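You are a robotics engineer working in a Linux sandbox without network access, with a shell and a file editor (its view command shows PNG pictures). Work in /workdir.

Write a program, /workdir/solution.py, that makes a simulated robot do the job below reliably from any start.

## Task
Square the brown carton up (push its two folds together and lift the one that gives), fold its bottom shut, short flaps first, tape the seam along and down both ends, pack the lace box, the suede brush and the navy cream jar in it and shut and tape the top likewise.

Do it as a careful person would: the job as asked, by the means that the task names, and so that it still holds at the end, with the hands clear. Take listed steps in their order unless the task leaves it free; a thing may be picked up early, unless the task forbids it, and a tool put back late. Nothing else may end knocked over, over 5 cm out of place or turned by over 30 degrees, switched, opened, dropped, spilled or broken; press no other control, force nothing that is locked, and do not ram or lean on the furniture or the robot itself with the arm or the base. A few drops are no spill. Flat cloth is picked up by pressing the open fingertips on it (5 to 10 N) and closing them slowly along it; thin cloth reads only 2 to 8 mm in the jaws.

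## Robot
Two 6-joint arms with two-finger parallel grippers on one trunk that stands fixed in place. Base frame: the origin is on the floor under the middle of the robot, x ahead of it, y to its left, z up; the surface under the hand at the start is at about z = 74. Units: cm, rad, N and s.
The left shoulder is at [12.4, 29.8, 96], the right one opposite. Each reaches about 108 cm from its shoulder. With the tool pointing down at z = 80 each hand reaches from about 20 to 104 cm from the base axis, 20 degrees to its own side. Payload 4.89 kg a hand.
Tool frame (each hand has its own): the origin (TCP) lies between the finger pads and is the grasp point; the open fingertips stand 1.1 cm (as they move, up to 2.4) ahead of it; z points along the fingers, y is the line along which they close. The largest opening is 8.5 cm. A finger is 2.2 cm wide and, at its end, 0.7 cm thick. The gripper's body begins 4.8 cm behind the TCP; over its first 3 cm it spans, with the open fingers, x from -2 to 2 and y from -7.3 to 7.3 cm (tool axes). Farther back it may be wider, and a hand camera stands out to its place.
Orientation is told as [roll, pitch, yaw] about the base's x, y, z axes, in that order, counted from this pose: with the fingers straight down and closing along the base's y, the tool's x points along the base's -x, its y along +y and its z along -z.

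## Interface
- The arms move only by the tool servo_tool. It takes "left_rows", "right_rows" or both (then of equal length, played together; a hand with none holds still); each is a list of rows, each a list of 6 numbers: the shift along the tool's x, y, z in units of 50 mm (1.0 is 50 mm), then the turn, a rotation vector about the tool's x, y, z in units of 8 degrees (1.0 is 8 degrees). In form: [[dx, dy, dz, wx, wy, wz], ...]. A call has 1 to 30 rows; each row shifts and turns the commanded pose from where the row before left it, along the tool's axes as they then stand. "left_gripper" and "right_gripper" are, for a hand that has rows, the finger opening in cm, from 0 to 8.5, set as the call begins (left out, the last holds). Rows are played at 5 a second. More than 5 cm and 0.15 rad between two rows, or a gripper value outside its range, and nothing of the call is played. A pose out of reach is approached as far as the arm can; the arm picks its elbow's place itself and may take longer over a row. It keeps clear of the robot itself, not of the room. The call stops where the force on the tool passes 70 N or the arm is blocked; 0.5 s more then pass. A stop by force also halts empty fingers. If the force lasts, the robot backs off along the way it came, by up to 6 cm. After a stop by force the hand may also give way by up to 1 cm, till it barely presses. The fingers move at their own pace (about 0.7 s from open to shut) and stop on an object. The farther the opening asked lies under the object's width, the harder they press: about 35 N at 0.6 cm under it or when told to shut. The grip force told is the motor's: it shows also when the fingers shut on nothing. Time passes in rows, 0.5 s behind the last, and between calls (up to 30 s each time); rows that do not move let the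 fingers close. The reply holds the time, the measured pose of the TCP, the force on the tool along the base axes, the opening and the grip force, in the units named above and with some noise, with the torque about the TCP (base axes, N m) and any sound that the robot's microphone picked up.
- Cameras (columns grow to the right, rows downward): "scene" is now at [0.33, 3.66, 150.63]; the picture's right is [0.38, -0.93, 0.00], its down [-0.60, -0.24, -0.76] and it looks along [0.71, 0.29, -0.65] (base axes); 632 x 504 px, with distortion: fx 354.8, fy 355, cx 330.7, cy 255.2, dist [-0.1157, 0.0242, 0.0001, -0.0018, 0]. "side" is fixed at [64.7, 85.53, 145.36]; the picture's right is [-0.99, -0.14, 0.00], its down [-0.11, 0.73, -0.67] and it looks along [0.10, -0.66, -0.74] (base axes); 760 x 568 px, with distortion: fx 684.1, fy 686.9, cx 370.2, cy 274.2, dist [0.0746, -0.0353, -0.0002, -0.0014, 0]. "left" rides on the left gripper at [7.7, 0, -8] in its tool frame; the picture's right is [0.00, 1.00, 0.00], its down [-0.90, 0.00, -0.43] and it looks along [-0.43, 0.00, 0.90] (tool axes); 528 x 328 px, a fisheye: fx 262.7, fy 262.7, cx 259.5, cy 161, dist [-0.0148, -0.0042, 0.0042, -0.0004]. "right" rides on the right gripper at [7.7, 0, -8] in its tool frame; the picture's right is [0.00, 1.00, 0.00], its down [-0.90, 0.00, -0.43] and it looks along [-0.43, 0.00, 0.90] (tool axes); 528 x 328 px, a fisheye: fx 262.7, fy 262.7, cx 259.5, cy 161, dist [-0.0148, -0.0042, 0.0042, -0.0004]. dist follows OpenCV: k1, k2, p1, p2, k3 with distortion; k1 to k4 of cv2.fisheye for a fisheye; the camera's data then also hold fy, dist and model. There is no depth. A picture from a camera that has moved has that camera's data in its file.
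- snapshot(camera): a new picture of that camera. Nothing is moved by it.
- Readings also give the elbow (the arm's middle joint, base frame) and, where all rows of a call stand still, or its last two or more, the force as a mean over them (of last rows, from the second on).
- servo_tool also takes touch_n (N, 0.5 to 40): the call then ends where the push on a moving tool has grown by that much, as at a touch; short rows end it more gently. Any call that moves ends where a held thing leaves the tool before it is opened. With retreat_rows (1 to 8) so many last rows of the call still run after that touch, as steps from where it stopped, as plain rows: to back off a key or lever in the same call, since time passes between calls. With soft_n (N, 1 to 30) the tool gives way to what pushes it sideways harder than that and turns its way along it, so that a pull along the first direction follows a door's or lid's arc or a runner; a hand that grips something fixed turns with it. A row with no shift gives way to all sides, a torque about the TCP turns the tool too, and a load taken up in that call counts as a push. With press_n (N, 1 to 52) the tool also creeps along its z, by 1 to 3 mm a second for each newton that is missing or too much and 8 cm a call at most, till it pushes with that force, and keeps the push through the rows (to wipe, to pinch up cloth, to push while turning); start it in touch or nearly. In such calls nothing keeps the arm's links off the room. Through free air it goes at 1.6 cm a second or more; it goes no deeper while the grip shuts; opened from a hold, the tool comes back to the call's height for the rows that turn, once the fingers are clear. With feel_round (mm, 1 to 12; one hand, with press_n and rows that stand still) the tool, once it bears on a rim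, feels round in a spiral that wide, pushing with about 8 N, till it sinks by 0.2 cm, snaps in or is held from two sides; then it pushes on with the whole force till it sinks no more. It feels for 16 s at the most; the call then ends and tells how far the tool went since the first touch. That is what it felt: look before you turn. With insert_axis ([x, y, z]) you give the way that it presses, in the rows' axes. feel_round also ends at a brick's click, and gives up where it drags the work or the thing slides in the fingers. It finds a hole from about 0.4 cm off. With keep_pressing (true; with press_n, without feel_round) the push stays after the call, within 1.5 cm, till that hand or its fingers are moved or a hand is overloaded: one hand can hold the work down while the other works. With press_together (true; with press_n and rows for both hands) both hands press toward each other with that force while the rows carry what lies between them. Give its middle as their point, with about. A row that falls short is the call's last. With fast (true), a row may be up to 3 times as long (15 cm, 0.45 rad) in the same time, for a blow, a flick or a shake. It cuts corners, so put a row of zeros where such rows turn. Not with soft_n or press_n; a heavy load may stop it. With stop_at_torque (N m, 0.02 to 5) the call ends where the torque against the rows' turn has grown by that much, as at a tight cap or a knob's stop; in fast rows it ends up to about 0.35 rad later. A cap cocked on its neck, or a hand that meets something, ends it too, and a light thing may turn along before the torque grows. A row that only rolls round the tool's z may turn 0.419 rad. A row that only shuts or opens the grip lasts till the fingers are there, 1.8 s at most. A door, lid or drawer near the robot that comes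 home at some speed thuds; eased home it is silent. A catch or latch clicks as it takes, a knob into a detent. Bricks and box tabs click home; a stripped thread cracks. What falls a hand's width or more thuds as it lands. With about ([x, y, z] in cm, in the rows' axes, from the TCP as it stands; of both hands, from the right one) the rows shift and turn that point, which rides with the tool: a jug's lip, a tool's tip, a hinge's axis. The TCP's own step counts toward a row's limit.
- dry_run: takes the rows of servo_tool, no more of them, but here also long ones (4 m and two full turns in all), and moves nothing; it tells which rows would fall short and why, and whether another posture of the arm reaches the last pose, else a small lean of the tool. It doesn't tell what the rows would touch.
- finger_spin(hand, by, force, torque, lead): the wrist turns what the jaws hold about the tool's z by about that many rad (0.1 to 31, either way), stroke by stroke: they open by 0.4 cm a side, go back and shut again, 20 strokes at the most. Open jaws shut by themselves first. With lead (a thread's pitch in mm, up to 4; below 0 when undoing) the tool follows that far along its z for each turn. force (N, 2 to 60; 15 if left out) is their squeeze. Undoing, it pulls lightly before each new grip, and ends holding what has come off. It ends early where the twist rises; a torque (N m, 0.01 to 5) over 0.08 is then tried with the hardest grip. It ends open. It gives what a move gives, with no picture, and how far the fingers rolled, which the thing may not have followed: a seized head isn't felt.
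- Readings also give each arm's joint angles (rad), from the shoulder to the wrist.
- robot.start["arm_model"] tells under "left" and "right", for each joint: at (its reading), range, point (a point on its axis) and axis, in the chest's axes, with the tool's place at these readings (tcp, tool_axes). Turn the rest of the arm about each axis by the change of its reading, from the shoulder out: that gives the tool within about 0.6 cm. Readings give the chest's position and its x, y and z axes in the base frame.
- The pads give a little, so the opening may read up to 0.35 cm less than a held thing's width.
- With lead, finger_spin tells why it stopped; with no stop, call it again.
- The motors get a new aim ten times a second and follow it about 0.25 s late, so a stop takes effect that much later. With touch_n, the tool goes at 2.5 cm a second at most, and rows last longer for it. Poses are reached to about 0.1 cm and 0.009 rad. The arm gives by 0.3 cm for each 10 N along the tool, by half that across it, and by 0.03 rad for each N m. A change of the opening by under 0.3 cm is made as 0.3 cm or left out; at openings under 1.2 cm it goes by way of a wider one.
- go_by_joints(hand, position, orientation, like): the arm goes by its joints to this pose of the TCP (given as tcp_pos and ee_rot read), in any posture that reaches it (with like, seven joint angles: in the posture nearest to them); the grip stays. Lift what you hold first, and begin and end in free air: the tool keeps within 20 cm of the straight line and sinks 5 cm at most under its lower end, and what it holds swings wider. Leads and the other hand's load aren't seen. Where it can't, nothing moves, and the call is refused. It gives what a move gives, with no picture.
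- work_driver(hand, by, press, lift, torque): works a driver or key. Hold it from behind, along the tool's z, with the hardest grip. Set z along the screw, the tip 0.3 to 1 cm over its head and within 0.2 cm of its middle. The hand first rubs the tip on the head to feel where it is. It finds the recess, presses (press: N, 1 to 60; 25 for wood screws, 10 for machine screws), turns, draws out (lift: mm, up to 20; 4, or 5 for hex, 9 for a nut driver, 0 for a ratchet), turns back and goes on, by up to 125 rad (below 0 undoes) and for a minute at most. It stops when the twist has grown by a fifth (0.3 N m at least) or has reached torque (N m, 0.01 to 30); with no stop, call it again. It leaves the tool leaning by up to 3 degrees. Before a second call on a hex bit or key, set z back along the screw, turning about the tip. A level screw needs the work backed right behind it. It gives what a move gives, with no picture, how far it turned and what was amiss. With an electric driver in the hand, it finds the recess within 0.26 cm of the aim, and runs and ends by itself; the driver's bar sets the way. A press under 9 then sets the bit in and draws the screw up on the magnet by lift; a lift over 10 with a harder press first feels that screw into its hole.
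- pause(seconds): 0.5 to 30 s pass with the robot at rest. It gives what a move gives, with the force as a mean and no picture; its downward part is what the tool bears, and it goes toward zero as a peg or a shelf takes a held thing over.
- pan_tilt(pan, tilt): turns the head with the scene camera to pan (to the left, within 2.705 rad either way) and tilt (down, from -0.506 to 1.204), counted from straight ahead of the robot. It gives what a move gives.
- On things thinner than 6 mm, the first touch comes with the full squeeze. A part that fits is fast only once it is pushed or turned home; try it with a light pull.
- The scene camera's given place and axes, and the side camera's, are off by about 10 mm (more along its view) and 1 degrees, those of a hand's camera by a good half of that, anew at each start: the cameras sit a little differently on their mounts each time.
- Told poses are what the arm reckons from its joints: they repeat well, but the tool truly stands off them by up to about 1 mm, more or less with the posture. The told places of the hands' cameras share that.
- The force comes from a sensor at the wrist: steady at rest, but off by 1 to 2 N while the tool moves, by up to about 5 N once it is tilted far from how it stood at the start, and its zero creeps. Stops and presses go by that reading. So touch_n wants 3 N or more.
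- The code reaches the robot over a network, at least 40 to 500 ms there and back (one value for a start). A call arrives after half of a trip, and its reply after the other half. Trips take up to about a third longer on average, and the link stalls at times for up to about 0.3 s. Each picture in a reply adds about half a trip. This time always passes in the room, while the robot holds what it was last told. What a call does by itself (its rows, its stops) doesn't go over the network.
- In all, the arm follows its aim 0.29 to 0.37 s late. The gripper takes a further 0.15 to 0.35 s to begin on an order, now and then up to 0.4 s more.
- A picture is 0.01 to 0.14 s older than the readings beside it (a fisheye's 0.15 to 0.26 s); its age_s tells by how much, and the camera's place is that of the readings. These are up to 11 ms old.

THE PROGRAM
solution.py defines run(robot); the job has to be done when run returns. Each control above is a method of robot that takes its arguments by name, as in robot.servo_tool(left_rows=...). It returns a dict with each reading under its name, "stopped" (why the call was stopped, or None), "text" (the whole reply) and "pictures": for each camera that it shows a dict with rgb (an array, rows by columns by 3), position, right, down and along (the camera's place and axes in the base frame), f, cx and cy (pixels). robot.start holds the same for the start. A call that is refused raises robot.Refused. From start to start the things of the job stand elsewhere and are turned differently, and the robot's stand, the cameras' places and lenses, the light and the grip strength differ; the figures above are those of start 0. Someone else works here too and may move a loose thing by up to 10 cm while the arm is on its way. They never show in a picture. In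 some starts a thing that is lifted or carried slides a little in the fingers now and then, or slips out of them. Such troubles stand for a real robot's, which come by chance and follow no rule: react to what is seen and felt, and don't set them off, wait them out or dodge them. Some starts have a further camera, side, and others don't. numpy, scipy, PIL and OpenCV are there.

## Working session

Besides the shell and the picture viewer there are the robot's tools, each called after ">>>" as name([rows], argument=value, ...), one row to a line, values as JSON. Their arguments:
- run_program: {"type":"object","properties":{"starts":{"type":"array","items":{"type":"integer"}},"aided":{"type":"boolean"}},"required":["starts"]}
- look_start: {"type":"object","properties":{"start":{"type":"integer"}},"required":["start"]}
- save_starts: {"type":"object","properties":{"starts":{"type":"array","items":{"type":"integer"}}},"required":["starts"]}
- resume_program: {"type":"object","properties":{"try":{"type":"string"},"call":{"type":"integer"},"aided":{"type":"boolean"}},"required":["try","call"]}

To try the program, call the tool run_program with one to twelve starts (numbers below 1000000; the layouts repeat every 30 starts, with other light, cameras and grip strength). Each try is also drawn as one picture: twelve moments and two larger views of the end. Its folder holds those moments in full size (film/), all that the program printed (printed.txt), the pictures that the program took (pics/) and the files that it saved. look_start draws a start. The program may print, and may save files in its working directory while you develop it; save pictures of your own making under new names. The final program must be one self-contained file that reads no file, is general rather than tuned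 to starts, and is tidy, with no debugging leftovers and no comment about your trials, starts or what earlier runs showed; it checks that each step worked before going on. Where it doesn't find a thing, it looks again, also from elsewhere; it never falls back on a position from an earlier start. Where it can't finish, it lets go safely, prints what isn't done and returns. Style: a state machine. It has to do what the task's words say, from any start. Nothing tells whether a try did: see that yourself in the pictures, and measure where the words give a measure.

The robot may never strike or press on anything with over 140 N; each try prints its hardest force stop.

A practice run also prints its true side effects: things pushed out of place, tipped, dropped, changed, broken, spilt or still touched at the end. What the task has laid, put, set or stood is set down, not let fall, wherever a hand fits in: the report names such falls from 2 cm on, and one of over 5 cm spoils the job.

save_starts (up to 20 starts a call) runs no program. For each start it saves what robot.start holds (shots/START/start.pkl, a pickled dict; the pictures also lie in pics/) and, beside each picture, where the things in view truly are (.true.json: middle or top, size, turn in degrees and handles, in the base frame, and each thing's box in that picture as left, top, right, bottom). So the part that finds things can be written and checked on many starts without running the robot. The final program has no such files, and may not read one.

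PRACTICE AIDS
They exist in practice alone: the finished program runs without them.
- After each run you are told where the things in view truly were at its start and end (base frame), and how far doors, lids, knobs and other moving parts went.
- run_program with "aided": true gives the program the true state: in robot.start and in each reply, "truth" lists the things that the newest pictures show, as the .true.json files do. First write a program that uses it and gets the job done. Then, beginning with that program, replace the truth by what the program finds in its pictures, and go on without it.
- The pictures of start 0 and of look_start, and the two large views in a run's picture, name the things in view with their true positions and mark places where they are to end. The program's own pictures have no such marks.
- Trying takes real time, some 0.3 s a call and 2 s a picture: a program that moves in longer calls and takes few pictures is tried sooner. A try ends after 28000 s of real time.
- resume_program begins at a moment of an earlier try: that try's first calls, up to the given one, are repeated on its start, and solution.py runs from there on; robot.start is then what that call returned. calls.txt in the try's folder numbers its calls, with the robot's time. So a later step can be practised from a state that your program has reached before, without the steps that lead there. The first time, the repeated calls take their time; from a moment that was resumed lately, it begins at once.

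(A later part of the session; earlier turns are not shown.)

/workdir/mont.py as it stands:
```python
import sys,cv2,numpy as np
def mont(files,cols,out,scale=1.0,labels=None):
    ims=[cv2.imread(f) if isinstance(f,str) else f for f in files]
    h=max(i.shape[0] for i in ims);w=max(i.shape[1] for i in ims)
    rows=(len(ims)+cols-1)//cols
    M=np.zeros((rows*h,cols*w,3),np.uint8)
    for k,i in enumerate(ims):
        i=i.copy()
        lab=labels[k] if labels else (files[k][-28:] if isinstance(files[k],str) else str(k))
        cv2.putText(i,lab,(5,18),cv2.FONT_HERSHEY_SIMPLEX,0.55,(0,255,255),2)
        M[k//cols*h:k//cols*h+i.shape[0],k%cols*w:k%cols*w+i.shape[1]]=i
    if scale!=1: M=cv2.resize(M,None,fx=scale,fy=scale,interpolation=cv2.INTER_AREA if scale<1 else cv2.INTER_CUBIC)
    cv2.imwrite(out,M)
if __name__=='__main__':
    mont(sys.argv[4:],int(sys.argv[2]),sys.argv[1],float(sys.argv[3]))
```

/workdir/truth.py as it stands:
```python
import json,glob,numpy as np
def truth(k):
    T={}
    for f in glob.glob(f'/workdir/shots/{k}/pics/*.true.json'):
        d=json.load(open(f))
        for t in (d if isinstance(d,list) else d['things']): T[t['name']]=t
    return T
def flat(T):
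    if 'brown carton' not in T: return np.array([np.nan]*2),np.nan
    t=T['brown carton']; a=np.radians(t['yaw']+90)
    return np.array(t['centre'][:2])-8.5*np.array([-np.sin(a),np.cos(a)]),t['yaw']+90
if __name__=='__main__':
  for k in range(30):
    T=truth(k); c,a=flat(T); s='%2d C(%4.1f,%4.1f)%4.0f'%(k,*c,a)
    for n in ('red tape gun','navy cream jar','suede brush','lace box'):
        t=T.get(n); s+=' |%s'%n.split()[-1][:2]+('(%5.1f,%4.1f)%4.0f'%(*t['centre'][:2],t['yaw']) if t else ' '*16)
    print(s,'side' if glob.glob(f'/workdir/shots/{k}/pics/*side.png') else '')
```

```bash
cd /workdir && sed -n 1,330p src/e_job.py
```

```text
# ---------------------------------------------------------------- the job

PARKED = {'left': (vec(46, 52, 106), DOWN), 'right': (vec(46, -22, 106), DOWN)}
HOLDING = pointing(20, 25) @ rot(EZ, 10)
FOLDING = rot(EY, -15) @ rot(EX, -35) @ rot(EZ, -90) @ DOWN


class Job:
    """What is known of the bench, and one method for each state; each returns the next state."""

    def __init__(self, robot):
        self.rig = Rig(robot, self.obstacles)
        self.mounts = {hand: np.zeros(6) for hand in SIDE}
        self.furniture = [region(48, 140, -80, 90, 14), region(93, 140, -80, 90, 32), region(-50, 140, 84, 120, 120)]
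        self.edge = self.station = self.carton = self.stance = None
        self.things = {}
        self.held = dict.fromkeys(SIDE)
        self.end = 'bottom'
        self.creased = set()
        self.done = set()
        self.visits = Counter()

    # ------------------------------------------------------------ what is where

    def obstacles(self, *without):
        blocks = self.furniture + ([] if self.carton is None or 'carton' in without else [self.carton])
        without += tuple(hold.name for hold in self.held.values() if hold)
        for name, block in self.things.items():
            if name not in without:
                blocks = blocks + (gun_blocks(block) if name == GUN else [block])
        return blocks

    def set_carton(self, stance, x, y, yaw=0.0):
        self.stance, self.carton = stance, Block(x, y, yaw, *STANCES[stance][:3])

    def picture(self, hand):
        return self.rig.picture(hand).mounted(self.mounts[hand])

    def look(self, hand, target, distance, bearing=0, slant=0, spins=range(0, 360, 30)):
        """A picture of the target from as near the wished direction as the arm safely gets."""
        rig = self.rig
        wish = rot(rot(EZ, bearing) @ EY, slant) @ EZ
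        ways = [(0, 0)] + list(itertools.product((10, 20, 30, 42, 55), range(0, 360, 30)))
        options = [(viewpoint(target, distance, lean, toward, spin), rot(rot(EZ, toward) @ EY, lean) @ EZ)
                   for lean, toward in ways for spin in spins]
        q = joints(hand, [pose for pose, _ in options], 1.0)
        effort = np.linalg.norm((q - joints(hand, [rig.aim[hand]], None)) * (1, 1, 1, 1, 1, 0.4), axis=1)
        cost = effort + 5 * np.array([np.linalg.norm(direction - wish) for _, direction in options])
        for index in np.argsort(np.nan_to_num(cost, nan=1e3))[:np.isfinite(cost).sum()]:
            pose, direction = options[index]
            sight = target + np.linspace(3, distance, 12)[:, None] * direction
            hidden = self.carton is not None and self.carton.distance(target) > 1 > self.carton.distance(sight).min()
            if not hidden and q[index, 3] < 0.5 and rig.clearance(hand, q[index, None], rig.balls(hand))[0] > 3:
                rig.travel(hand, pose)
                return self.picture(hand)
        raise Trouble(f'the {hand} camera has no view of {target.round()}')

    def sight_carton(self, *stances):
        """Looks for the carton in one of the stances and notes where it is."""
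        for bearing, slant, distance in ((180, 0, 28), (150, 25, 30), (210, 25, 36)):
            distance += 8 * (stances[0] == 'flat')
            view = self.look('left', self.carton.at(z=STANCES[stances[0]][2]), distance, bearing, slant,
                             self.carton.yaw + vec(-20, 0, 20, 160, 200))
            area = Block(*self.carton[:3], 26, 26, 0)
            fits = {stance: locate([view], carton_shape(stance), area, self.carton.yaw + np.arange(-36, 37, 6), 1.4)
                    for stance in stances}
            stance = max(fits, key=lambda stance: fits[stance].support)
            if fits[stance].support > 0.6:
                self.set_carton(stance, *fits[stance][:3])
                return self.carton
        raise Trouble(f'the carton is not seen {stances[0]}')

    def recognise(self, name, views, area):
        """Notes where a thing is if the views show it within the area."""
        if name == GUN:
            fit, size = locate(views, GUN_SHAPE, area, range(-60, 61, 6)), (30.7, 12.5, 5.8)
        else:
            size = ITEMS[name].size
            fit = locate(views, ITEMS[name].shape, area, range(0, 180 if size[0] > size[1] else 1, 12))
        if fit.support > 0.55:
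            self.things[name] = Block(*fit[:3], *size)
        return fit.support > 0.55

    def bench(self, name):
        """The part of the table where a thing may lie."""
        return region(self.edge, self.edge + 44, *((35, 85) if name == GUN else (-25, 60)))

    def find(self, name):
        """Looks closely at a thing: where it was last, then from other sides, then all over the table."""
        distance = 32 if name == GUN else 25

        def close_look(bearing, slant):
            last = self.things[name]
            target = last.at(-4 * (name == GUN), 0, last.height)
            view = self.look('left', target, distance, bearing, slant)
            return self.recognise(name, [view], Block(*target[:2], 0, 28, 28, 0)) and math.dist(last[:2], self.things[name][:2])

        for bearing, slant in ((180, 0), (120, 25), (240, 25)):
            moved = name in self.things and close_look(bearing, slant)
            if moved is not False and (moved < 4 or close_look(180, 0) is not False):
                return self.things[name]
        for x, y in ((12, 0), (30, 5), (30, 35), (15, 58)):
            view = self.look('left', vec(self.edge + x, y, TABLE), 36)
            if self.recognise(name, [view], self.bench(name)) and close_look(180, 0) is not False:
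                return self.things[name]
        raise Trouble(f'the {name} is not found')

    def park(self, hand):
        if np.linalg.norm(self.rig.pose(hand)[0] - PARKED[hand][0]) > 3:
            self.rig.travel(hand, PARKED[hand], 8.5)

    # ------------------------------------------------------------ finding everything

    def survey(self):
        """Finds the bench and the things on it, and the true places of the cameras from the flat carton."""
        stops = {'left': (((76, 34), 42, 20, 180, 0), ((80, 52), 38, 10, 180, -90),
                          ((80, 22), 38, 8, 180, -165), ((84, 10), 34, 15, 170, 100)),
                 'right': (((78, 16), 40, 25, 215, 20), ((78, 16), 38, 15, 230, -120), ((78, 20), 38, 20, 240, 110))}
        views, fits, again = {}, {}, self.visits['survey'] - 1
        for hand, other in (('right', 'left'), ('left', 'right')):
            self.park(other)
            views[hand] = []
            for target, distance, slant, bearing, spin in stops[hand]:
                self.rig.travel(hand, viewpoint(vec(*target, TABLE), distance + 2 * again, slant + 4 * again, bearing, spin))
                views[hand].append(self.rig.picture(hand))
            shape = carton_shape('flat')
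            rough = locate(views[hand], shape, region(58, 102, 8, 50), range(-45, 46, 5), 1.6)
            self.mounts[hand] = np.zeros(6)
            fits[hand] = refine(views[hand], shape, np.array(rough[:3]), (2, 1.2, 0.7, 0.5), self.mounts[hand])
            if fits[hand].support < 0.65:
                raise Trouble(f'the {hand} camera does not show the flat carton')
        self.edge, contrast = table_edge(views['left'] + views['right'])
        if contrast < 2.5:
            raise Trouble('the edge of the table is not seen')
        mat = mat_edge(views['left'] + views['right'], self.edge)
        self.furniture = surroundings(self.edge, mat)
        self.set_carton('flat', *fits['left'][:3])
        for name in (*ITEMS, GUN):
            if not self.recognise(name, views['left'], self.bench(name)):
                self.find(name)
        self.station = work_place(self.edge, mat)
        return 'align'

    # ------------------------------------------------------------ making room

    def berth(self, flat):
        """Where the flat carton should lie: square to the table's edge, where both arms reach its folds."""
        x, gun = self.edge + 4.5, gun_blocks(self.things[GUN])

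        def merit(y):
            way = [flat._replace(x=flat.x + (x - flat.x) * k, y=flat.y + (y - flat.y) * k, yaw=flat.yaw * (1 - k))
                   for k in (0.2, 0.4, 0.6, 0.8, 1)]
            items = min(block.gap(self.things[name]) for block in way for name in ITEMS)
            tool = min(block.gap(part) for block in way + [region(x - 4, x + 4, y + 20, y + 23.5)] for part in gun)
            return min(items, 1) + 3 * min(tool, 1) - 0.05 * abs(y - self.station[1] - 3)

        return flat._replace(x=x, y=max(np.arange(20, 42, 0.5), key=merit), yaw=0.0)

    def align(self):
        """Draws the flat carton to its berth under the fingertips of both hands."""
        rig = self.rig
        flat = self.sight_carton('flat')
        goal = self.berth(flat)
        if abs(goal.x - flat.x) < 1.5 and abs(goal.y - flat.y) < 2.5 and abs(flat.yaw) < 3:
            return 'gather'
        touch = {'left': ((-1.5, 12, 1.1), rot(EY, -10) @ DOWN), 'right': ((-1.5, -13, 1.3), rot(EZ, 40) @ rot(EY, -30) @ DOWN)}

        def tips(block, height):
            return {hand: shifted(fingertip(block.at(*at), axes), 0, 0, height) for hand, (at, axes) in touch.items()}

        for hand, pose in tips(flat, 6).items():
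            rig.travel(hand, pose, 0)
        rig.move(**tips(flat, 0.5), rest=3)
        for hand in SIDE:
            rig.press(hand, -EZ, 6, 1.6, rig.force(hand))
        depth = {hand: rig.aim[hand][0][2] - pose[0][2] for hand, pose in tips(flat, 0).items()}
        lag = 0.6 * unit(goal.at() - flat.at() + 1e-3)
        rig.move(**{hand: shifted(pose, *lag[:2], depth[hand]) for hand, pose in tips(goal, 0).items()}, step=1.2, rest=2)
        self.carton = goal
        rig.move(**tips(goal, 7))
        self.park('right')
        return 'align'

    def grasps(self, name, block, hands, tilts, blocks, margin=0.0):
        """The ways to take or leave an item that are in reach and clear of the blocks, best first."""
        length, width, _ = ITEMS[name].size
        spins = range(0, 360, 180 if length > width else 15)
        found = []
        for hand, spin, tilt in itertools.product(hands, spins, tilts):
            pose = on_item(name, block, spin, tilt)
            q = joints(hand, [pose, backed(pose, 3), backed(pose, 7), shifted(pose, 0, 0, 5.5)], 0.5 + margin)
            if np.isnan(q).any():
                continue
            for opening in (width + 2.8, width + 1.4):
                balls = hand_balls(opening)
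                gap = self.rig.clearance(hand, q, balls, blocks).min()
                if min(gap - margin / 2, self.rig.clearance(hand, q, balls, [region(0, 200, -90, 90, 0)]).min()) > 0.2:
                    cost = abs(tilt) / 20 + 0.3 * abs(q[0, 5]) - opening + 0.5 * (hand == 'right') - min(gap, 2)
                    found.append((cost, Grasp(hand, spin, tilt, opening)))
                    break
        return [grasp for _, grasp in sorted(found)]

    def packing_grasps(self, name, block, carton, margin=0.0):
        earlier = list(ITEMS)[:list(ITEMS).index(name)]
        blocks = self.obstacles('carton', name, *earlier) + [carton._replace(length=19.5, width=26.5)]
        return self.grasps(name, block, ['left'], [ITEMS[name].tilt], blocks, margin)

    def well_placed(self, name, block, margin=0.0):
        """Whether an item is out of the way of the work on the carton and can be taken for packing."""
        (x, y), carton = self.station, self.carton
        zones = [region(x - 30, x + 11.5, y - 19.5, y + 25)]
        if self.stance == 'flat':
            zones += [region(x - 30, carton.x + 7.5, min(carton.y - 26.5, y - 22), y), carton]
            carton = Block(x, y, 0.0, *STANCES['top open'][:3])
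        return all(block.gap(zone) > margin for zone in zones) and bool(self.packing_grasps(name, block, carton, margin))

    def relocate(self, name):
        """Carries an item to a free place beside or behind the carton. Tells whether there is a way."""
        block, blocks = self.things[name], self.obstacles(name)
        ways = {}
        for grasp in self.grasps(name, block, SIDE, range(-55, 36, 5), blocks):
            ways.setdefault((grasp.hand, grasp.tilt), grasp)
        yaws = range(0, 180 if block.length > block.width else 1, 30)
        spots = [block._replace(x=self.edge + x, y=y, yaw=yaw) for x in np.arange(7, 37, 1.5) for y in range(-10, 50, 2)
                 for yaw in yaws if ways and math.dist((self.edge + x, y), SHOULDER[:2]) < 94]
        spots.sort(key=lambda spot: math.dist(spot[:2], block[:2]) + math.dist(spot[:2], SHOULDER[:2]))
        for spot in spots:
            if (all(spot.gap(other) > (3.2 if other.height < 5 else 2) for other in blocks)
                    and self.well_placed(name, spot, 0.8)):
                for grasp in ways.values():
                    for there in self.grasps(name, spot, [grasp.hand], [grasp.tilt], blocks):
                        self.pick(name, grasp)
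                        self.put(there.hand, on_item(name, spot, there.spin, there.tilt), there.opening)
                        self.things[name] = spot
                        return True
        return False

    def pull(self, name):
        """Slides an item toward the left shoulder under the shut fingers. Tells whether there is a way."""
        rig, block, blocks = self.rig, self.things[name], self.obstacles(name)
        home = math.degrees(math.atan2(*(SHOULDER - block.at())[1::-1]))
        for length, swerve, dip, lean in itertools.product((10, 6), (0, -20, -40, 20, -60), (60, 50, 40, 32), (0, 14, -14)):
            shift, axes = rot(EZ, home + swerve) @ vec(length, 0, 0), pointing(home + 180, dip) @ rot(EZ, lean)
            start = fingertip(block.at(z=block.height), axes)
            way = [shifted(start, *(shift * k)) for k in (0, 0.5, 1)]
            q = joints('left', way + [shifted(start, 0, 0, 3), shifted(start, 0, 0, -0.5)], 0.3)
            trail = [block._replace(x=block.x + shift[0] * k, y=block.y + shift[1] * k) for k in (0.25, 0.5, 0.75, 1)]
            if (not np.isnan(q).any() and rig.clearance('left', q, hand_balls(0), blocks).min() > 0.5
                    and all(part.gap(other) > 0.3 for part in trail for other in blocks)):
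                rig.travel('left', shifted(start, 0, 0, 3), 0)
                rig.move(left=shifted(start, 0, 0, 0.6), rest=3)
                rig.press('left', -EZ, 4.5, 1.8, rig.force('left'))
                rig.move(left=shifted(rig.aim['left'], *shift), step=0.8, rest=2)
                self.things[name] = trail[-1]
                rig.move(left=shifted(rig.aim['left'], 0, 0, 4))
                rig.grip('left', 8.5)
                return True
        return False

    def gather(self):
        """Moves the items that lie in the way, or too far off to be packed past the standing carton."""
        misplaced = [name for name in ITEMS if not self.well_placed(name, self.things[name])]
        if not misplaced:
            return 'square'
        for action, name in itertools.product((self.relocate, self.pull), sorted(misplaced, key=lambda name: self.things[name].x)):
            if self.well_placed(name, self.find(name)) or action(name):
                self.park('right')
                self.find(name)
                return 'gather'
        raise Trouble(f'there is no way to move the {misplaced[0]}')

    # ------------------------------------------------------------ taking and putting

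    def pick(self, name, grasp):
        rig, hand, block = self.rig, grasp.hand, self.things[name]
        if hand == 'right':
            self.park('left')
        pose = on_item(name, block, grasp.spin, grasp.tilt)
        rig.travel(hand, backed(pose, 7), grasp.opening)
        if refine([self.picture(hand)], ITEMS[name].shape, np.array(block[:3]), (0.8,)).support < 0.4:
            raise Trouble(f'the {name} is no longer where it was')
        if rig.move(**{hand: pose}, step=0.5, touch_n=10):
            raise Trouble(f'the fingers meet something beside the {name}')
        rig.grip(hand, block.width - 1)
        if abs(rig.opening(hand) - block.width) > 0.7:
            rig.grip(hand, grasp.opening)
            raise Trouble(f'the {name} is not in the fingers')
        middles = [block.at(x * (block.length - block.width) / 2, 0, block.height / 2) for x in (-1, 0, 1)]
        self.hold(hand, name, np.c_[middles, [max(block.width, block.height) / 2 + 0.2] * 3], grasp.opening)
        rig.move(**{hand: shifted(pose, 0, 0, 5.5)}, step=1.5)

    def hold(self, hand, name, balls, opening):
        """Notes that a hand holds a thing, which the balls fill, and how it came to it."""
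        p, axes = self.rig.aim[hand]
        self.held[hand] = Hold(name, (p, axes), opening)
        self.rig.load[hand] = np.c_[(balls[:, :3] - p) @ axes, balls[:, 3]]

    def put(self, hand, pose, opening, above=5.5):
        """Lowers a held thing till it stands, lets go and draws the hand back."""
        rig = self.rig
        rig.travel(hand, shifted(pose, 0, 0, above))
        rig.move(**{hand: shifted(pose, 0, 0, -1.2)}, step=0.5, touch_n=5)
        early = rig.pose(hand)[0][2] > pose[0][2] + 1.6
        if not early:
            rig.grip(hand, opening)
            self.held[hand] = rig.load[hand] = None
        rig.move(**{hand: shifted(pose, 0, 0, above)}, step=2)
        if early:
            raise Trouble(f'the {self.held[hand].name} meets something on its way down')

    def put_back(self, hand):
        self.put(hand, self.held[hand].pose, self.held[hand].opening)

    # ------------------------------------------------------------ squaring and turning the carton

    def square(self):
        """Pushes the two folds together, lifts the one that gives and bends the walls past upright."""
        rig = self.rig
        flat = self.sight_carton('flat')
        if abs(flat.x - self.edge - 4.5) > 2 or abs(flat.yaw) > 4:
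            return 'align'
        stop, fold = flat.at(0, 20.45, 0.15), flat.at(0, -20.45, 0.9)
        rig.travel('left', two_fingers('left', stop + (0, 0.7, 7), 0), 6)
        rig.travel('right', one_jaw(fold + (0, -0.9, 7), 25), 8.5)
        if rig.move(left=two_fingers('left', stop + (0, 0.7, 1.5), 0), right=one_jaw(fold + (0, -0.9, 1.5), 25), touch_n=12):
            raise Trouble('a hand meets something beside the folds', 'gather')
        rig.move(left=two_fingers('left', stop + (0, 0.7, 0), 0), right=one_jaw(fold + (0, -0.9, 0), 25), step=0.5, rest=3)
        zero = rig.force('right')
```

```bash
cd /workdir && sed -n 331,660p src/e_job.py
```

```text
        rig.move(left=two_fingers('left', stop - (0, 0.3, 0), 0), right=one_jaw(fold + (0, 0.7, 0), 25), step=0.5, rest=3)
        if (zero - rig.force('right'))[1] < 3:
            raise Trouble('the folds are not between the fingers')
        slide = stop[1] - 12 - self.station[1]

        def raised(angle):
            part = float(np.clip((angle - 30) / 50, 0, 1))
            shift = vec(0, -slide * part, 0)
            return (two_fingers('left', stop + shift + (0, -0.3, 0.6 * part), 22 * part),
                    one_jaw(fold + shift + (0, 16.9 - 16.2 * cos(angle), 15.3 * sin(angle)), 25 + angle / 4.5))

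        left, right = map(list, zip(*map(raised, range(5, 61, 5))))
        hinge = vec(flat.x, self.station[1] - 12, TABLE + 0.3)
        rig.move(left=left + [raised(80)[0]], step=1,
                 right=right + [on_corner(hinge, 82, 47, 10, 0.2), on_corner(hinge, 88, 46, 12)])
        self.set_carton('squared', flat.x, self.station[1])
        rig.move(left=[shifted(rig.aim['left'], 0, 2.5, 2.5), shifted(rig.aim['left'], -6, 14, 24)])

        def bent(angle):
            return on_corner(hinge, angle, 90 - angle / 2, min(30, angle / 2 - 32))

        rig.move(right=[bent(angle) for angle in range(92, 128, 5)], step=1.5)
        stopped = rig.move(right=[bent(angle) for angle in range(130, 151, 4)], step=0.4, touch_n=15)
        rig.move(right=[bent(angle) for angle in range(132, 91, -5)], step=1.5)
        rig.move(right=[shifted(rig.aim['right'], 0, -2, 1.5), shifted(rig.aim['right'], -3, -10, 6)], step=1.5)
        self.sight_carton('squared', 'flat')
        if not stopped or self.stance != 'squared':
            raise Trouble('the carton has not opened', 'square' if self.stance == 'flat' else 'stand')
        self.done.add('square the carton up')
        return 'stand'

    def tip(self, after, x):
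        """Takes the carton by its ends between both hands and turns its near side up."""
        rig, carton = self.rig, self.carton
        start, end = carton.at(STANCES[self.stance][3], 0, STANCES[self.stance][4]), vec(x, self.station[1], TABLE + STANCES[after][4])
        offset = vec(0, 0, 0) if self.stance == 'bottom shut' else vec(-0.5, 0, 1.0)

        def hands(angle, gap, lift):
            part = angle / 90
            middle = start + (end - start) * part
            middle[2] = TABLE + lift + (start[2] - TABLE) * cos(angle) + (end[2] - TABLE) * sin(angle)
            turn = rot(EZ, carton.yaw * (1 - part)) @ rot(EY, angle)
            return {hand: two_fingers(hand, middle + turn @ (offset + (0, side * (12.3 + gap), 0)), 32, turn @ rot(EY, -70))
                    for hand, side in SIDE.items()}

        for hand, pose in hands(0, 5, 3).items():
            rig.travel(hand, pose, 6)
        rig.move(**hands(0, 3.5, 0), rest=3)
        zero = {hand: rig.force(hand) for hand in SIDE}

        def squeeze():
            return sum((rig.force(hand) - zero[hand])[1] * side for hand, side in SIDE.items()) / 2

        gap = -0.2
        rig.move(**hands(0, gap, 0), step=0.6, rest=3)
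        while squeeze() < 8 and gap > -1.2:
            gap -= max(0.1, (10 - squeeze()) * 0.035)
            rig.move(**hands(0, gap, 0), rest=3)
        if squeeze() < 8:
            rig.move(**hands(0, 4, 0))
            raise Trouble('the carton is not between the hands')
        way = [hands(angle, gap, 1.5) for angle in range(0, 91, 6)]
        rig.move(**{hand: [poses[hand] for poses in way] for hand in SIDE}, step=2.2, rest=3)
        rig.move(**hands(90, gap, -1.2), step=0.3, touch_n=4)
        rig.move(**{hand: [shifted(rig.aim[hand], 0, side * out, up) for out, up in ((1.5, 0), (5, 2))]
                    for hand, side in SIDE.items()}, step=1)
        self.set_carton(after, x - STANCES[after][3], self.station[1])

    def stand(self):
        """Stands the squared carton on its top flaps."""
        self.sight_carton('squared', 'bottom open')
        if self.stance == 'squared':
            self.tip('bottom open', self.station[0])
        return 'short_flaps'

    def lay_over(self):
        """First half of turning the carton upright."""
        self.sight_carton('bottom shut')
        self.tip('on its side', self.edge + 7)
        return 'set_upright'

    def set_upright(self):
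        self.sight_carton('on its side')
        self.tip('top open', self.station[0])
        self.end = 'top'
        return 'pack'

    # ------------------------------------------------------------ flaps

    def rim(self):
        return STANCES[self.end + ' open'][4] + HALF_WALL

    def short_flaps(self):
        """Bends both short flaps far in, so that they spring back to lie flat."""
        rig = self.rig
        carton = self.sight_carton(self.end + ' open')
        turn = rot(EZ, carton.yaw)

        def pose(hand, angle):
            side = SIDE[hand]
            axes = (turn @ rot(EY, -18 * (hand == 'right')) @ rot(EX, -side * np.interp(angle, [100, 150, 175], [25, 14, 4]))
                    @ rot(EZ, -side * 90) @ DOWN)
            return on_flap(carton.at(2, side * 12.1, self.rim() - 0.4), -side * turn @ EY, angle,
                           np.interp(angle, [90, 150], [5.5, 4.5]), axes)

        for hand in SIDE:
            rig.travel(hand, shifted(pose(hand, -30), 0, SIDE[hand], 2), 0)
        deepest = 152 if self.end in self.creased else 165
        self.creased.add(self.end)
        rig.move(**{hand: [pose(hand, angle) for angle in np.linspace(-15, deepest, 20)] for hand in SIDE}, step=1.5, rest=3)
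        behind = max(np.linalg.norm(rig.pose(hand)[0] - rig.aim[hand][0]) for hand in SIDE)
        rig.move(**{hand: [pose(hand, 145), pose(hand, 125), pose(hand, 100), shifted(pose(hand, 80), 0, 0, 3),
                           shifted(pose(hand, 80), -3, 9 * side, 6)] for hand, side in SIDE.items()}, step=2)
        if behind > 1.2:
            raise Trouble('a short flap does not fold in')
        return 'long_flaps'

    def long_flaps(self):
        """Folds both long flaps down and leaves the right hand holding them."""
        rig = self.rig
        self.park('right')
        carton = self.sight_carton(self.end + ' open', self.end + ' shut')
        turn, rim = rot(EZ, carton.yaw), self.rim()
        self.set_carton(self.end + ' open', *carton[:3])

        def hands(angle):
            return {'left': on_flap(carton.at(8.7, 1, rim), -turn @ EX, angle, 6.5, turn @ FOLDING),
                    'right': on_flap(carton.at(-8.7, 1, rim), turn @ EX, angle, 6.5, turn @ HOLDING)}

        def sweep(*angles):
            return {hand: [hands(angle)[hand] for angle in np.linspace(*angles)] for hand in SIDE}

        rig.travel('right', shifted(hands(-20)['right'], -2, -2, 2), 0)
        rig.travel('left', shifted(hands(-20)['left'], 1, 8, 4), 0)
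        rig.move(**hands(-20), step=2, rest=3)
        zero = {hand: rig.force(hand) for hand in SIDE}
        if rig.move(**sweep(-15, 65, 11), step=0.5, touch_n=17):
            rig.move(**{hand: shifted(rig.aim[hand], 2.5 * side, 0, 0) for hand, side in SIDE.items()}, step=1)
            raise Trouble('the long flaps jam', 'short_flaps')
        rig.move(**sweep(72, 88, 3), step=1, rest=2)
        rig.move(right=[fingertip(carton.at(x, y, rim + 0.8), turn @ HOLDING) for x, y in ((-1, 1), (1.8, 1.5))],
                 left=shifted(hands(90)['left'], *(4 * turn @ EY)), step=1.2, rest=3)
        rig.press('right', -EZ, 12, 2.5, zero['right'])
        self.set_carton(self.end + ' shut', *carton[:3])
        rig.move(left=[shifted(rig.aim['left'], 0, 3, 4), shifted(rig.aim['left'], -2, 12, 8)])
        rig.grip('left', 8.5)
        return 'tape'

    # ------------------------------------------------------------ tape

    @staticmethod
    def on_gun(gun):
        return gun.at(*GUN_GRIP), rot(EZ, gun.yaw) @ GUN_TOOL

    def take_gun(self):
        rig = self.rig
        gun = self.find(GUN)
        pose = self.on_gun(gun)
        rig.travel('left', shifted(pose, -2, 0, 8), 6)
        fit = refine([self.picture('left')], GUN_SHAPE, np.array(gun[:3]), (0.8, 0.5))
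        if fit.support < 0.4 or math.dist(fit[:2], gun[:2]) > 1:
            raise Trouble('the tape gun is no longer where it was')
        if rig.move(left=[shifted(pose, 0, 0, 4), pose], step=0.5, touch_n=10):
            raise Trouble('the fingers meet something beside the handle of the tape gun')
        rig.grip('left', 0)
        if abs(rig.opening('left') - 2.2) > 0.5:
            rig.grip('left', 6)
            raise Trouble('the tape gun is not in the fingers')
        self.hold('left', GUN, np.c_[[gun.at(*ball[:3]) for ball in GUN_BALLS], GUN_BALLS[:, 3]], 6)
        self.picture('left')
        rig.move(left=shifted(pose, 0, 0, 6), step=1.5)

    def with_gun(self, along, height, lean, aside=0.0):
        """The pose that has the roller's axis at a place over the seam; the gun leans toward the far end."""
        carton = self.carton
        turn = rot(EZ, carton.yaw)
        nose, flank = turn @ vec(0, -sin(lean), -cos(lean)), -turn @ EX
        axes = np.column_stack([nose, np.cross(flank, nose), flank])
        return carton.at(aside, along, carton.height + height) - axes @ (GUN_ROLLER - GUN_GRIP), axes @ GUN_TOOL

    def lay_strip(self):
        """Rolls one strip up the right end, along the seam and down the left end, and cuts it."""
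        rig, carton = self.rig, self.carton
        seam = rot(EZ, carton.yaw) @ EY
        zeros = {}
        rig.travel('left', self.with_gun(12, 8, 55, 7))
        for along, lean in ((12, 55), (0, 25), (-12, 5)):
            rig.move(left=self.with_gun(along, 7, lean, 7), step=3, rest=4)
            zeros[lean] = rig.force('left')
        self.picture('left')
        rig.move(left=[self.with_gun(-16, 5, -8, 5), self.with_gun(-17.5, 2, -18), self.with_gun(-15.5, -5.5, -20)], step=2.5, rest=4)
        zeros[-20] = rig.force('left')
        rig.sync('left')

        def roll(direction, stops, reach):
            """Presses the roller on and rolls it through the stops; returns how far off the surface was."""
            depth = 0.0
            for along, height, lean in stops:
                pose = self.with_gun(along, height, lean)
                rig.move(left=shifted(pose, *(depth * direction)), step=1.2, turn=3, rest=3)
                zero = [np.interp(lean, sorted(zeros), [zeros[key][axis] for key in sorted(zeros)]) for axis in range(3)]
                rig.press('left', direction, 7, reach, np.array(zero))
                depth = (rig.aim['left'][0] - pose[0]) @ direction

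        rig.heard.clear()
        roll(seam, [(-14.2, height, -20) for height in (-5.5, -3, -0.2)], 3.5)
        rig.move(left=[self.with_gun(*stop) for stop in ((-12.9, 1.2, -18), (-12.3, 2.1, -12), (-11.3, 2.1, 0))], step=1, turn=3)
        roll(-EZ, [(-11, 1.5, 5), (-9, 1.5, 12)], 3)
        if not any('rip' in sound for sound in rig.heard):
            raise Trouble('no tape comes off the roll', 'long_flaps')
        zero = rig.force('right') - (0, 0, 12)
        axes = rig.aim['right'][1]
        rig.move(right=[shifted(rig.aim['right'], -1, -0.5, 1.8), fingertip(carton.at(-5.5, 0, carton.height + 1), axes),
                        fingertip(carton.at(-5.5, 0, carton.height), axes)], step=2, rest=3)
        rig.press('right', -EZ, 12, 3, zero)
        roll(-EZ, [(along, 1.0, np.interp(along, [-11, -4, 11.3], [5, 25, 55])) for along in (-9, -4, 1, 6, 11.3)], 3)
        rig.move(left=[self.with_gun(*stop, 55) for stop in ((12.2, 1.1), (13.3, 0.9), (14, 0.1))], step=1)
        roll(-seam, [(14, -0.8, 55), (14, -3, 55), (14, -5.5, 55)], 3.5)
        depth = rig.aim['left'][0] - self.with_gun(14, -5.5, 55)[0]
        for lean in (47, 43, 40, 37):
            if not any('snap' in sound for sound in rig.heard):
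                rig.move(left=shifted(self.with_gun(14, -5.5, lean), *depth), turn=2, rest=3)
        rig.move(left=[self.with_gun(16, -5.5, 42), self.with_gun(19, -2, 38)], step=1.5)

    def tape(self):
        """Tapes the seam while the right hand holds the flaps down."""
        rig = self.rig
        self.sight_carton(self.end + ' shut')
        self.take_gun()
        self.lay_strip()
        self.picture('left')
        self.put_back('left')
        rig.move(right=[shifted(rig.aim['right'], 0, 0, 3), shifted(rig.aim['right'], -8, -8, 6)], step=2)
        return 'inspect'

    def inspect(self):
        """Checks that the flaps stay shut and that the strip lies along the seam and down both ends."""
        carton = self.sight_carton(self.end + ' shut', self.end + ' open')
        for hand, side in SIDE.items():
            view = self.look(hand, carton.at(0, 9 * side, carton.height), 27, 90 * side + carton.yaw, 42)
            seam = [carton.at(x, y * side, carton.height) for x in (-0.9, 0.9) for y in np.arange(0, 11.6, 0.5)]
            tail = [carton.at(0, 12.3 * side, carton.height - down) for down in np.arange(0.5, 3.6, 0.25)]
            self.park(hand)
            for part, points in (('seam', seam), (hand + ' end', tail)):
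                like, seen = view.sample(view.likeness('orange'), np.array(points))
                print(part, seen.mean(), like.round(1).min(), np.mean(like[seen] > 0.35))
                if seen.mean() < 0.6 or np.mean(like[seen] > 0.35) < 0.85:
                    raise Trouble(f'there is no tape on the {part}', 'long_flaps')
        self.done |= {f'fold the {self.end} shut', f'tape the {self.end}'}
        return 'lay_over' if self.end == 'bottom' else 'finish'

    # ------------------------------------------------------------ packing

    def pack(self):
        """Sets the next item down in the carton."""
        self.park('right')
        name = next((name for name in ITEMS if 'pack the ' + name not in self.done), None)
        carton = self.sight_carton('top open')
        if name is None:
            return 'short_flaps'
        item = ITEMS[name]
        grasps = self.packing_grasps(name, self.find(name), carton)
        if not grasps:
            if self.relocate(name) or self.pull(name):
                return 'pack'
            raise Trouble(f'there is no way to take the {name}')
        self.pick(name, grasps[0])
        slot = Block(*carton.at(*item.slot)[:2], carton.yaw, *item.size)
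        poses = [shifted(on_item(name, slot, spin, item.tilt), 0, 0, 0.7) for spin in item.spins]
        pose = poses[np.abs(joints('left', poses, None)[:, 5]).argmin()]
        self.put('left', pose, item.size[1] + 0.9, 21)
        del self.things[name]
        self.rig.grip('left', 8.5)
        self.done.add('pack the ' + name)
        return 'pack'

    def finish(self):
        for hand in SIDE:
            self.park(hand)

    # ------------------------------------------------------------ when something goes wrong

    def recover(self):
        """Takes both hands out of touch and puts back what they still hold."""
        rig = self.rig
        rig.sync(*SIDE)
        for hand, side in SIDE.items():
            if self.held[hand] and rig.opening(hand) < WIDTHS[self.held[hand].name] - 0.5:
                print(f'The {self.held[hand].name} has slipped out of the fingers.')
                self.held[hand] = rig.load[hand] = None
            for _ in range(7):
                if rig.clearance(hand, joints(hand, [rig.aim[hand]], None), rig.balls(hand), self.obstacles()[-5:])[0] > 1:
                    break
                rig.move(**{hand: shifted(rig.aim[hand], 0, 0, 3)}, step=1.5)
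        for hand in SIDE:
            if self.held[hand]:
                self.put_back(hand)


Grasp = namedtuple('Grasp', 'hand spin tilt opening')
Hold = namedtuple('Hold', 'name pose opening')
WIDTHS = {GUN: 2.2, **{name: item.size[1] for name, item in ITEMS.items()}}
STEPS = ['square the carton up', 'fold the bottom shut', 'tape the bottom', *('pack the ' + name for name in ITEMS),
         'fold the top shut', 'tape the top']


def work(job, state):
    troubles = Counter()
    while state and job.visits[state] < 12:
        job.visits[state] += 1
        try:
            state = getattr(job, state)()
        except Trouble as trouble:
            print(f'{state}: {trouble}')
            troubles[state] += 1
            job.recover()
            if troubles[state] > 2:
                break
            state = trouble.then or state
    missing = [step for step in STEPS if step not in job.done]
    print('Not done: ' + ', '.join(missing) if missing else 'All done.')


def run(robot):
    work(Job(robot), 'survey')
```

```bash
cd /workdir && cat src/dev.py dv.py; cat mock.py | head -120; ls runs | tail -20
```

```text
# ================= dev hooks
import builtins, pickle, os, sys, json, time, traceback
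_LOG = open('log.txt', 'w'); _TR = open('trace.txt', 'w')
def print(*a):
    builtins.print(*a, file=_LOG); _LOG.flush(); builtins.print('##', *a, file=_TR); _TR.flush()
def note(*a):
    builtins.print('   #', *a, file=_TR); _TR.flush()
np.set_printoptions(precision=2, suppress=True, linewidth=200)
STATES = globals().get('STATES') or 'survey align gather square stand short_flaps long_flaps tape inspect lay_over set_upright pack finish'.split()
CFG = json.load(open('/workdir/tmp/cfg.json'))
def _f(v, n=1): return '(' + ','.join('%.*f' % (n, x) for x in v) + ')'
class Spy:
    def __init__(s, robot, n=0):
        s.r = robot; s.start = robot.start; s.Refused = robot.Refused; s.n = n; s.last = robot.start; s.truth = {}; s.shots = open('shots.pkl', 'wb'); s.state = ''
    def brief(s):
        out = []
        for k, t in s.truth.items():
            if 'now' in t: out.append(''.join(w[0] for w in k.split()[2:]) + '%.0f' % t['now'])
        return ' '.join(sorted(out))
    def __getattr__(s, name):
        f = getattr(s.r, name)
        def call(**kw):
            st = [fr for fr in traceback.extract_stack()[:-1] if fr.name not in ('play', 'move', 'work', 'run', 'wrapped') and 'solution' in fr.filename]
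            who = '>'.join('%s:%d' % (fr.name, fr.lineno) for fr in st[-3:])
            rep = f(**kw); s.n += 1
            tr = rep.get('truth')
            if tr:
                if isinstance(tr, dict): tr = tr.get('things', tr)
                for t in tr: s.truth[t['name']] = t
            if name == 'snapshot':
                h = kw['camera']; p = dict(rep['pictures'][h]); p['rgb'] = cv2.imencode('.png', np.asarray(p['rgb']))[1]
                pickle.dump(dict(pic=p, hand=h, n=s.n, truth=tr, state=s.state, who=who, **({'p': s.last[h + '_tcp_pos'], 'rot': s.last[h + '_ee_rot'], 'o': s.last[h + '_opening']} if h in SIDE else {})), s.shots); s.shots.flush()
                builtins.print(s.n, who, 'PIC', h, s.brief(), *['%s%s%.0f/%s' % (t['name'].split()[-1], _f(t.get('centre', t.get('top'))), t['yaw'], t.get('tilt', '')) for t in tr or [] if t['name'] in (*ITEMS, 'red tape gun', 'brown carton inside')], file=_TR)
            else:
                s.last = rep
                hs = [h for h in SIDE if h + '_rows' in kw]
                txt = ' '.join('%s%s F%s o%.1f' % (h[0].upper(), _f(rep[h + '_tcp_pos']), _f(rep[h + '_contact_force']), rep[h + '_opening']) for h in hs)
                extra = [l for l in rep['text'].split('\n') if 'heard' in l or 'as far as' in l or 'left the' in l]
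                builtins.print(s.n, 't%.0f' % rep.get('clock', 0), who, len(kw.get(hs[0] + '_rows')) if hs else name, txt, ('STOP ' + str(rep['stopped'])[:70]) if rep['stopped'] else '', *extra, file=_TR)
            _TR.flush()
            return rep
        return call
def _dump(job, state, spy):
    d = {k: v for k, v in job.__dict__.items() if k != 'rig' and not callable(v)}
    def plain(v):
        if isinstance(v, Block): return ('Block', tuple(v))
        if isinstance(v, dict) and not isinstance(v, Counter): return {k: plain(x) for k, x in v.items()}
        if isinstance(v, list): return [plain(x) for x in v]
        if isinstance(v, tuple) and hasattr(v, '_fields'): return (type(v).__name__, tuple(v))
        return v
    pickle.dump((state, plain(d), job.rig.aim, job.rig.load, {k: v for k, v in spy.last.items() if k not in ('pictures', 'truth')}), open('job_%d.pkl' % spy.n, 'wb'))
def _load(v):
    if isinstance(v, tuple) and len(v) == 2 and isinstance(v[0], str) and v[0] in globals() and isinstance(v[1], tuple): return globals()[v[0]](*v[1])
    if isinstance(v, dict) and not isinstance(v, Counter): return {k: _load(x) for k, x in v.items()}
    if isinstance(v, list): return [_load(x) for x in v]
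    return v
class _Stop(Exception): pass
def run(robot):
    resumed = bool(CFG['try']) and robot.start['clock'] > 0
    spy = Spy(robot, CFG['call'] if resumed else 0)
    state = 'survey'
    if resumed:
        state, d, aim, load, last = pickle.load(open('/workdir/runs/%s/job_%d.pkl' % (CFG['try'], CFG['call']), 'rb'))
        spy.start = spy.last = last
    job = Job(spy)
    if resumed:
        job.__dict__.update(_load(d)); job.rig.load = load; job.rig.aim = aim; state = CFG.get('state') or state
    for name in STATES:
        def wrapped(fn=getattr(job, name), name=name):
            _dump(job, name, spy); spy.state = name
            print('[%d t%.0f cpu%.0f] %s' % (spy.n, spy.last.get('clock', 0), time.process_time(), name), job.stance, _f(job.carton[:3]) if job.carton else '', spy.brief())
            if name + ':' + job.end == CFG.get('stop') or name == CFG.get('stop'): raise _Stop
            return fn()
        setattr(job, name, wrapped)
    try:
        work(job, state)
    except _Stop:
        pass
    except Exception:
        print(traceback.format_exc())
    print('[%d t%.0f] end' % (spy.n, spy.last.get('clock', 0)), spy.brief())
# offline vision helpers
import glob,pickle,sys,time
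for f in ('a_geometry','b_robot','c_vision','d_things'): exec(open(f'/workdir/src/{f}.py').read())
np.set_printoptions(precision=2,suppress=True,linewidth=170)
from mont import mont
def raw(run):
    f=open(run+'/shots.pkl','rb'); out=[]
    while True:
        try: x=pickle.load(f)
        except EOFError: return out
        out+=x if isinstance(x,list) else [x]
def shots(run):
    V=[];T={}
    for s in raw(run):
        if s['hand'] not in SIDE: continue
        p=dict(s['pic']); p['rgb']=cv2.imdecode(p['rgb'],1)
        v=View(p,s['hand'],(np.array(s['p']),Rotation.from_euler('xyz',s['rot']).as_matrix()@DOWN),s['o']); v.rgb=p['rgb']; v.n=s['n']; v.state=s.get('state'); v.who=s.get('who')
        v.truth={t['name']:t for t in s['truth'] or []}; T.update(v.truth); V.append(v)
    return V,T
def flat_truth(T):
    t=T['brown carton inside']; a=t['yaw']+90
    return np.r_[(np.array(t['top'])+rot(EZ,a)@vec(4.45,-8.5,0))[:2],a]
def draw(v,shape,fit,img=None,col=(0,255,0)):
    img=np.ascontiguousarray(v.rgb[...,::-1]) if img is None else img
    for o in shape:
        (p,),_=silhouette(o,np.array([fit[:3]]),v); _,seen,found=edges(v,o,np.array(fit[:3]),0.5)
        for q,s,f in zip(v.project(p),seen,found): cv2.circle(img,(int(q[0]),int(q[1])),2,col if f else (0,0,255) if s else (255,0,0),-1)
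    return img
def like(v,t): return cv2.cvtColor((v.likeness(t)*255*(0.5+0.5*v.seen)).astype(np.uint8),cv2.COLOR_GRAY2BGR)
def mounts(run):
    f=sorted(glob.glob(run+'/job_*.pkl'),key=lambda f:int(f.split('_')[-1][:-4]))[-1]
    return pickle.load(open(f,'rb'))[1]['mounts']
def views(run):
    run=sorted(glob.glob('/workdir/runs/'+run+'*'))[-1]; V,T=shots(run); M=mounts(run)
    return {v.n:v.mounted(M[v.hand]) for v in V}
# kinematic mock: python3 mock.py [layouts] [stop state]
import sys,re,time,traceback,pickle
src=''.join(open(f'/workdir/src/{f}.py').read() for f in ('a_geometry','b_robot','c_vision','d_things','e_job'))
IGN=['not between','has not opened','not in the fingers','no longer where','no tape comes','meets something on its way','no tape on']
def sub(m):
    return 'pass #' if any(k in m.group(0) for k in IGN) else m.group(0)
src=re.sub(r"raise Trouble\(.*",sub,src).replace('while squeeze() < 8 and','while False and').replace('if squeeze() < 8:','if False:')
open('/workdir/tmp/mock_src.py','w').write(src)
exec(compile(src,'/workdir/tmp/mock_src.py','exec'))
np.set_printoptions(precision=1,suppress=True,linewidth=170)
import truth as TR
class Mock:
    class Refused(Exception): pass
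    def __init__(s):
        s.p={'left':(vec(44.5,46.9,100.7),DOWN),'right':(vec(60,-8,98.6),DOWN)}; s.o=dict(left=8.5,right=8.5); s.start=s.reply(); s.n=0; s.rows=0; s.warn={}
    def reply(s):
        r=dict(text='',stopped=None)
        for h in SIDE:
            r[h+'_tcp_pos']=s.p[h][0]; r[h+'_ee_rot']=Rotation.from_matrix(s.p[h][1]@DOWN.T).as_euler('xyz'); r[h+'_contact_force']=[0,0,0]; r[h+'_opening']=s.o[h]
        return r
    def w(s,what,val):
        who='>'.join('%s:%d'%(f.name,f.lineno) for f in traceback.extract_stack() if 'mock_src' in f.filename and f.name not in('work','play','move'))
        k=(what,s.job.end,who); s.warn[k]=min(s.warn.get(k,99),round(float(val),1))
    def servo_tool(s,**kw):
        s.n+=1; n=max(len(kw.get(h+'_rows',[])) for h in SIDE); s.rows+=n
        for h in SIDE: s.o[h]=kw.get(h+'_gripper',s.o[h])
        for i in range(n):
            for h in SIDE:
                if h+'_rows' in kw:
                    r=np.array(kw[h+'_rows'][i]); p,R=s.p[h]
                    if np.linalg.norm(r[:3])>1 or np.linalg.norm(r[3:])*8>8.59: s.w('long row',0)
                    s.p[h]=p+R@r[:3]*5,R@Rotation.from_rotvec(r[3:]*8,degrees=True).as_matrix()
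                    if not reachable(h,[s.p[h]],0):
                        q=joints(h,[s.p[h]],None)[0]; s.w('reach %s %s'%(h,'spin' if abs(q[5])>3.02 else 'roll' if abs(q[4])>1.37 else 'elbow' if q[2]>2.7 else 'span'),0)
            B={h:arm_balls(h,joints(h,[s.p[h]],None),s.job.rig.balls(h,s.o[h])) for h in SIDE}
            d=(np.linalg.norm(B['left'][0][0][:,None]-B['right'][0][0],axis=-1)-B['left'][1][:,None]-B['right'][1]).min()
            if d<1: s.w('arms',d)
            for h in SIDE:
                if h+'_rows' not in kw: continue
                c,r=B[h][0][0],B[h][1]
                for j,b in enumerate(s.job.furniture):
                    d=(b.distance(c)-r).min()
                    if d<(0.3 if j<4 else 4): s.w('furn%d '%j+h,d)
                for nm,b in s.job.things.items():
                    if nm in [x.name for x in s.job.held.values() if x]: continue
                    d=min((x.distance(c)-r).min() for x in (gun_blocks(b) if nm==GUN else [b]))
                    if d<0.2 and not any(f.name in('pick','put','pull','take_gun','put_gun') for f in traceback.extract_stack()): s.w(nm+' '+h,d)
                big=r>1.9
                d=(region(s.job.edge,200,-90,90,0).distance(c[big])-r[big]).min()
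                if d<0.3 and not s.job.held[h]: s.w('table '+h,d)
                if s.job.carton is not None:
                    d=(s.job.carton.distance(c[r>3])-r[r>3]).min()
                    if d<0.3: s.w('carton '+h,d)
        return s.reply()
class FV:
    def likeness(s,t): return 0
    def sample(s,a,p): return np.ones(len(p)),np.ones(len(p),bool)

def layout(k):
    T=TR.truth(k); c,a=TR.flat(T)
    if np.isnan(a): c,a=(82,28),0
    return T,c,a
def make(k,E,mat=None,gun=None):
    T,c,a=layout(k); m=Mock(); job=m.job=Job(m)
    mat=1 if mat is None else mat
    job.edge=edge=E
    job.furniture=surroundings(E,mat)
    job.set_carton('flat',*c,a)
    for n in ITEMS: job.things[n]=Block(*T[n]['centre'][:2],T[n]['yaw'],*ITEMS[n].size)
    g=T.get('red tape gun'); job.things[GUN]=Block(*(g['centre'][:2] if g else gun or (E+24,max(58,c[1]+30.5))),g['yaw'] if g else 10,30.7,12.5,5.8)
    job.station=work_place(E,mat)
    job.picture=lambda h:FV()
    def sight(*st):
        job.look('left',job.carton.at(z=STANCES[st[0]][2]),28+8*(st[0]=='flat'),180,0,job.carton.yaw + vec(-20, 0, 20, 160, 200)); return job.carton
    job.sight_carton=sight
    def find(n):
        b=job.things[n]; job.look('left',b.at(-4*(n==GUN),0,b.height),32 if n==GUN else 25,180,0); return b
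    job.find=find
    return m,job
def refine(v,s,p,*a): return Fit(*p,1)
Rig.press=lambda s,h,d,f,r,zero=None: np.zeros(3)
def edge_of(k):
    T=TR.truth(k)
    return T
if __name__=='__main__':
    ks=[int(x) for x in sys.argv[1].split(',')] if sys.argv[1]!='all' else range(30)
    stop=sys.argv[2] if len(sys.argv)>2 else None
    ES=pickle.load(open('/workdir/tmp/edges.pkl','rb'))
    for k in ks:
        E,mat=ES[k]; m,job=make(k,E,mat); t=time.time(); state='align'; seq=[]
        for nm in ('relocate','pull'):
            def wr(n,f=getattr(job,nm),nm=nm):
                t0=time.time(); r=f(n); seq.append('%s(%s)%s%s[%.0fs]'%(nm[:3],n.split()[-1],'' if r else '-',np.array(job.things[n][:3]) if r else '',time.time()-t0)); return r
            setattr(job,nm,wr)
        try:
            while state and state!=stop and len(seq)<40:
                if state not in('gather',) : seq.append(state[:3])
                state=getattr(job,state)()
        except Trouble as e: seq.append('TROUBLE '+str(e))
        print(k,'E',E,'st',job.station,' '.join(seq),'calls',m.n,'rows',m.rows,'%.0fs'%(time.time()-t))
        for key,v in m.warn.items(): print('     ',*key,v)
020_start3
021_start3
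022_start3
023_start13
023_start14
023_start20
023_start22
023_start29
023_start5
023_start7
023_start8
024_start3
025_start3
026_start3
027_start3
028_start3
029_start0
029_start1
029_start2
029_start7
```

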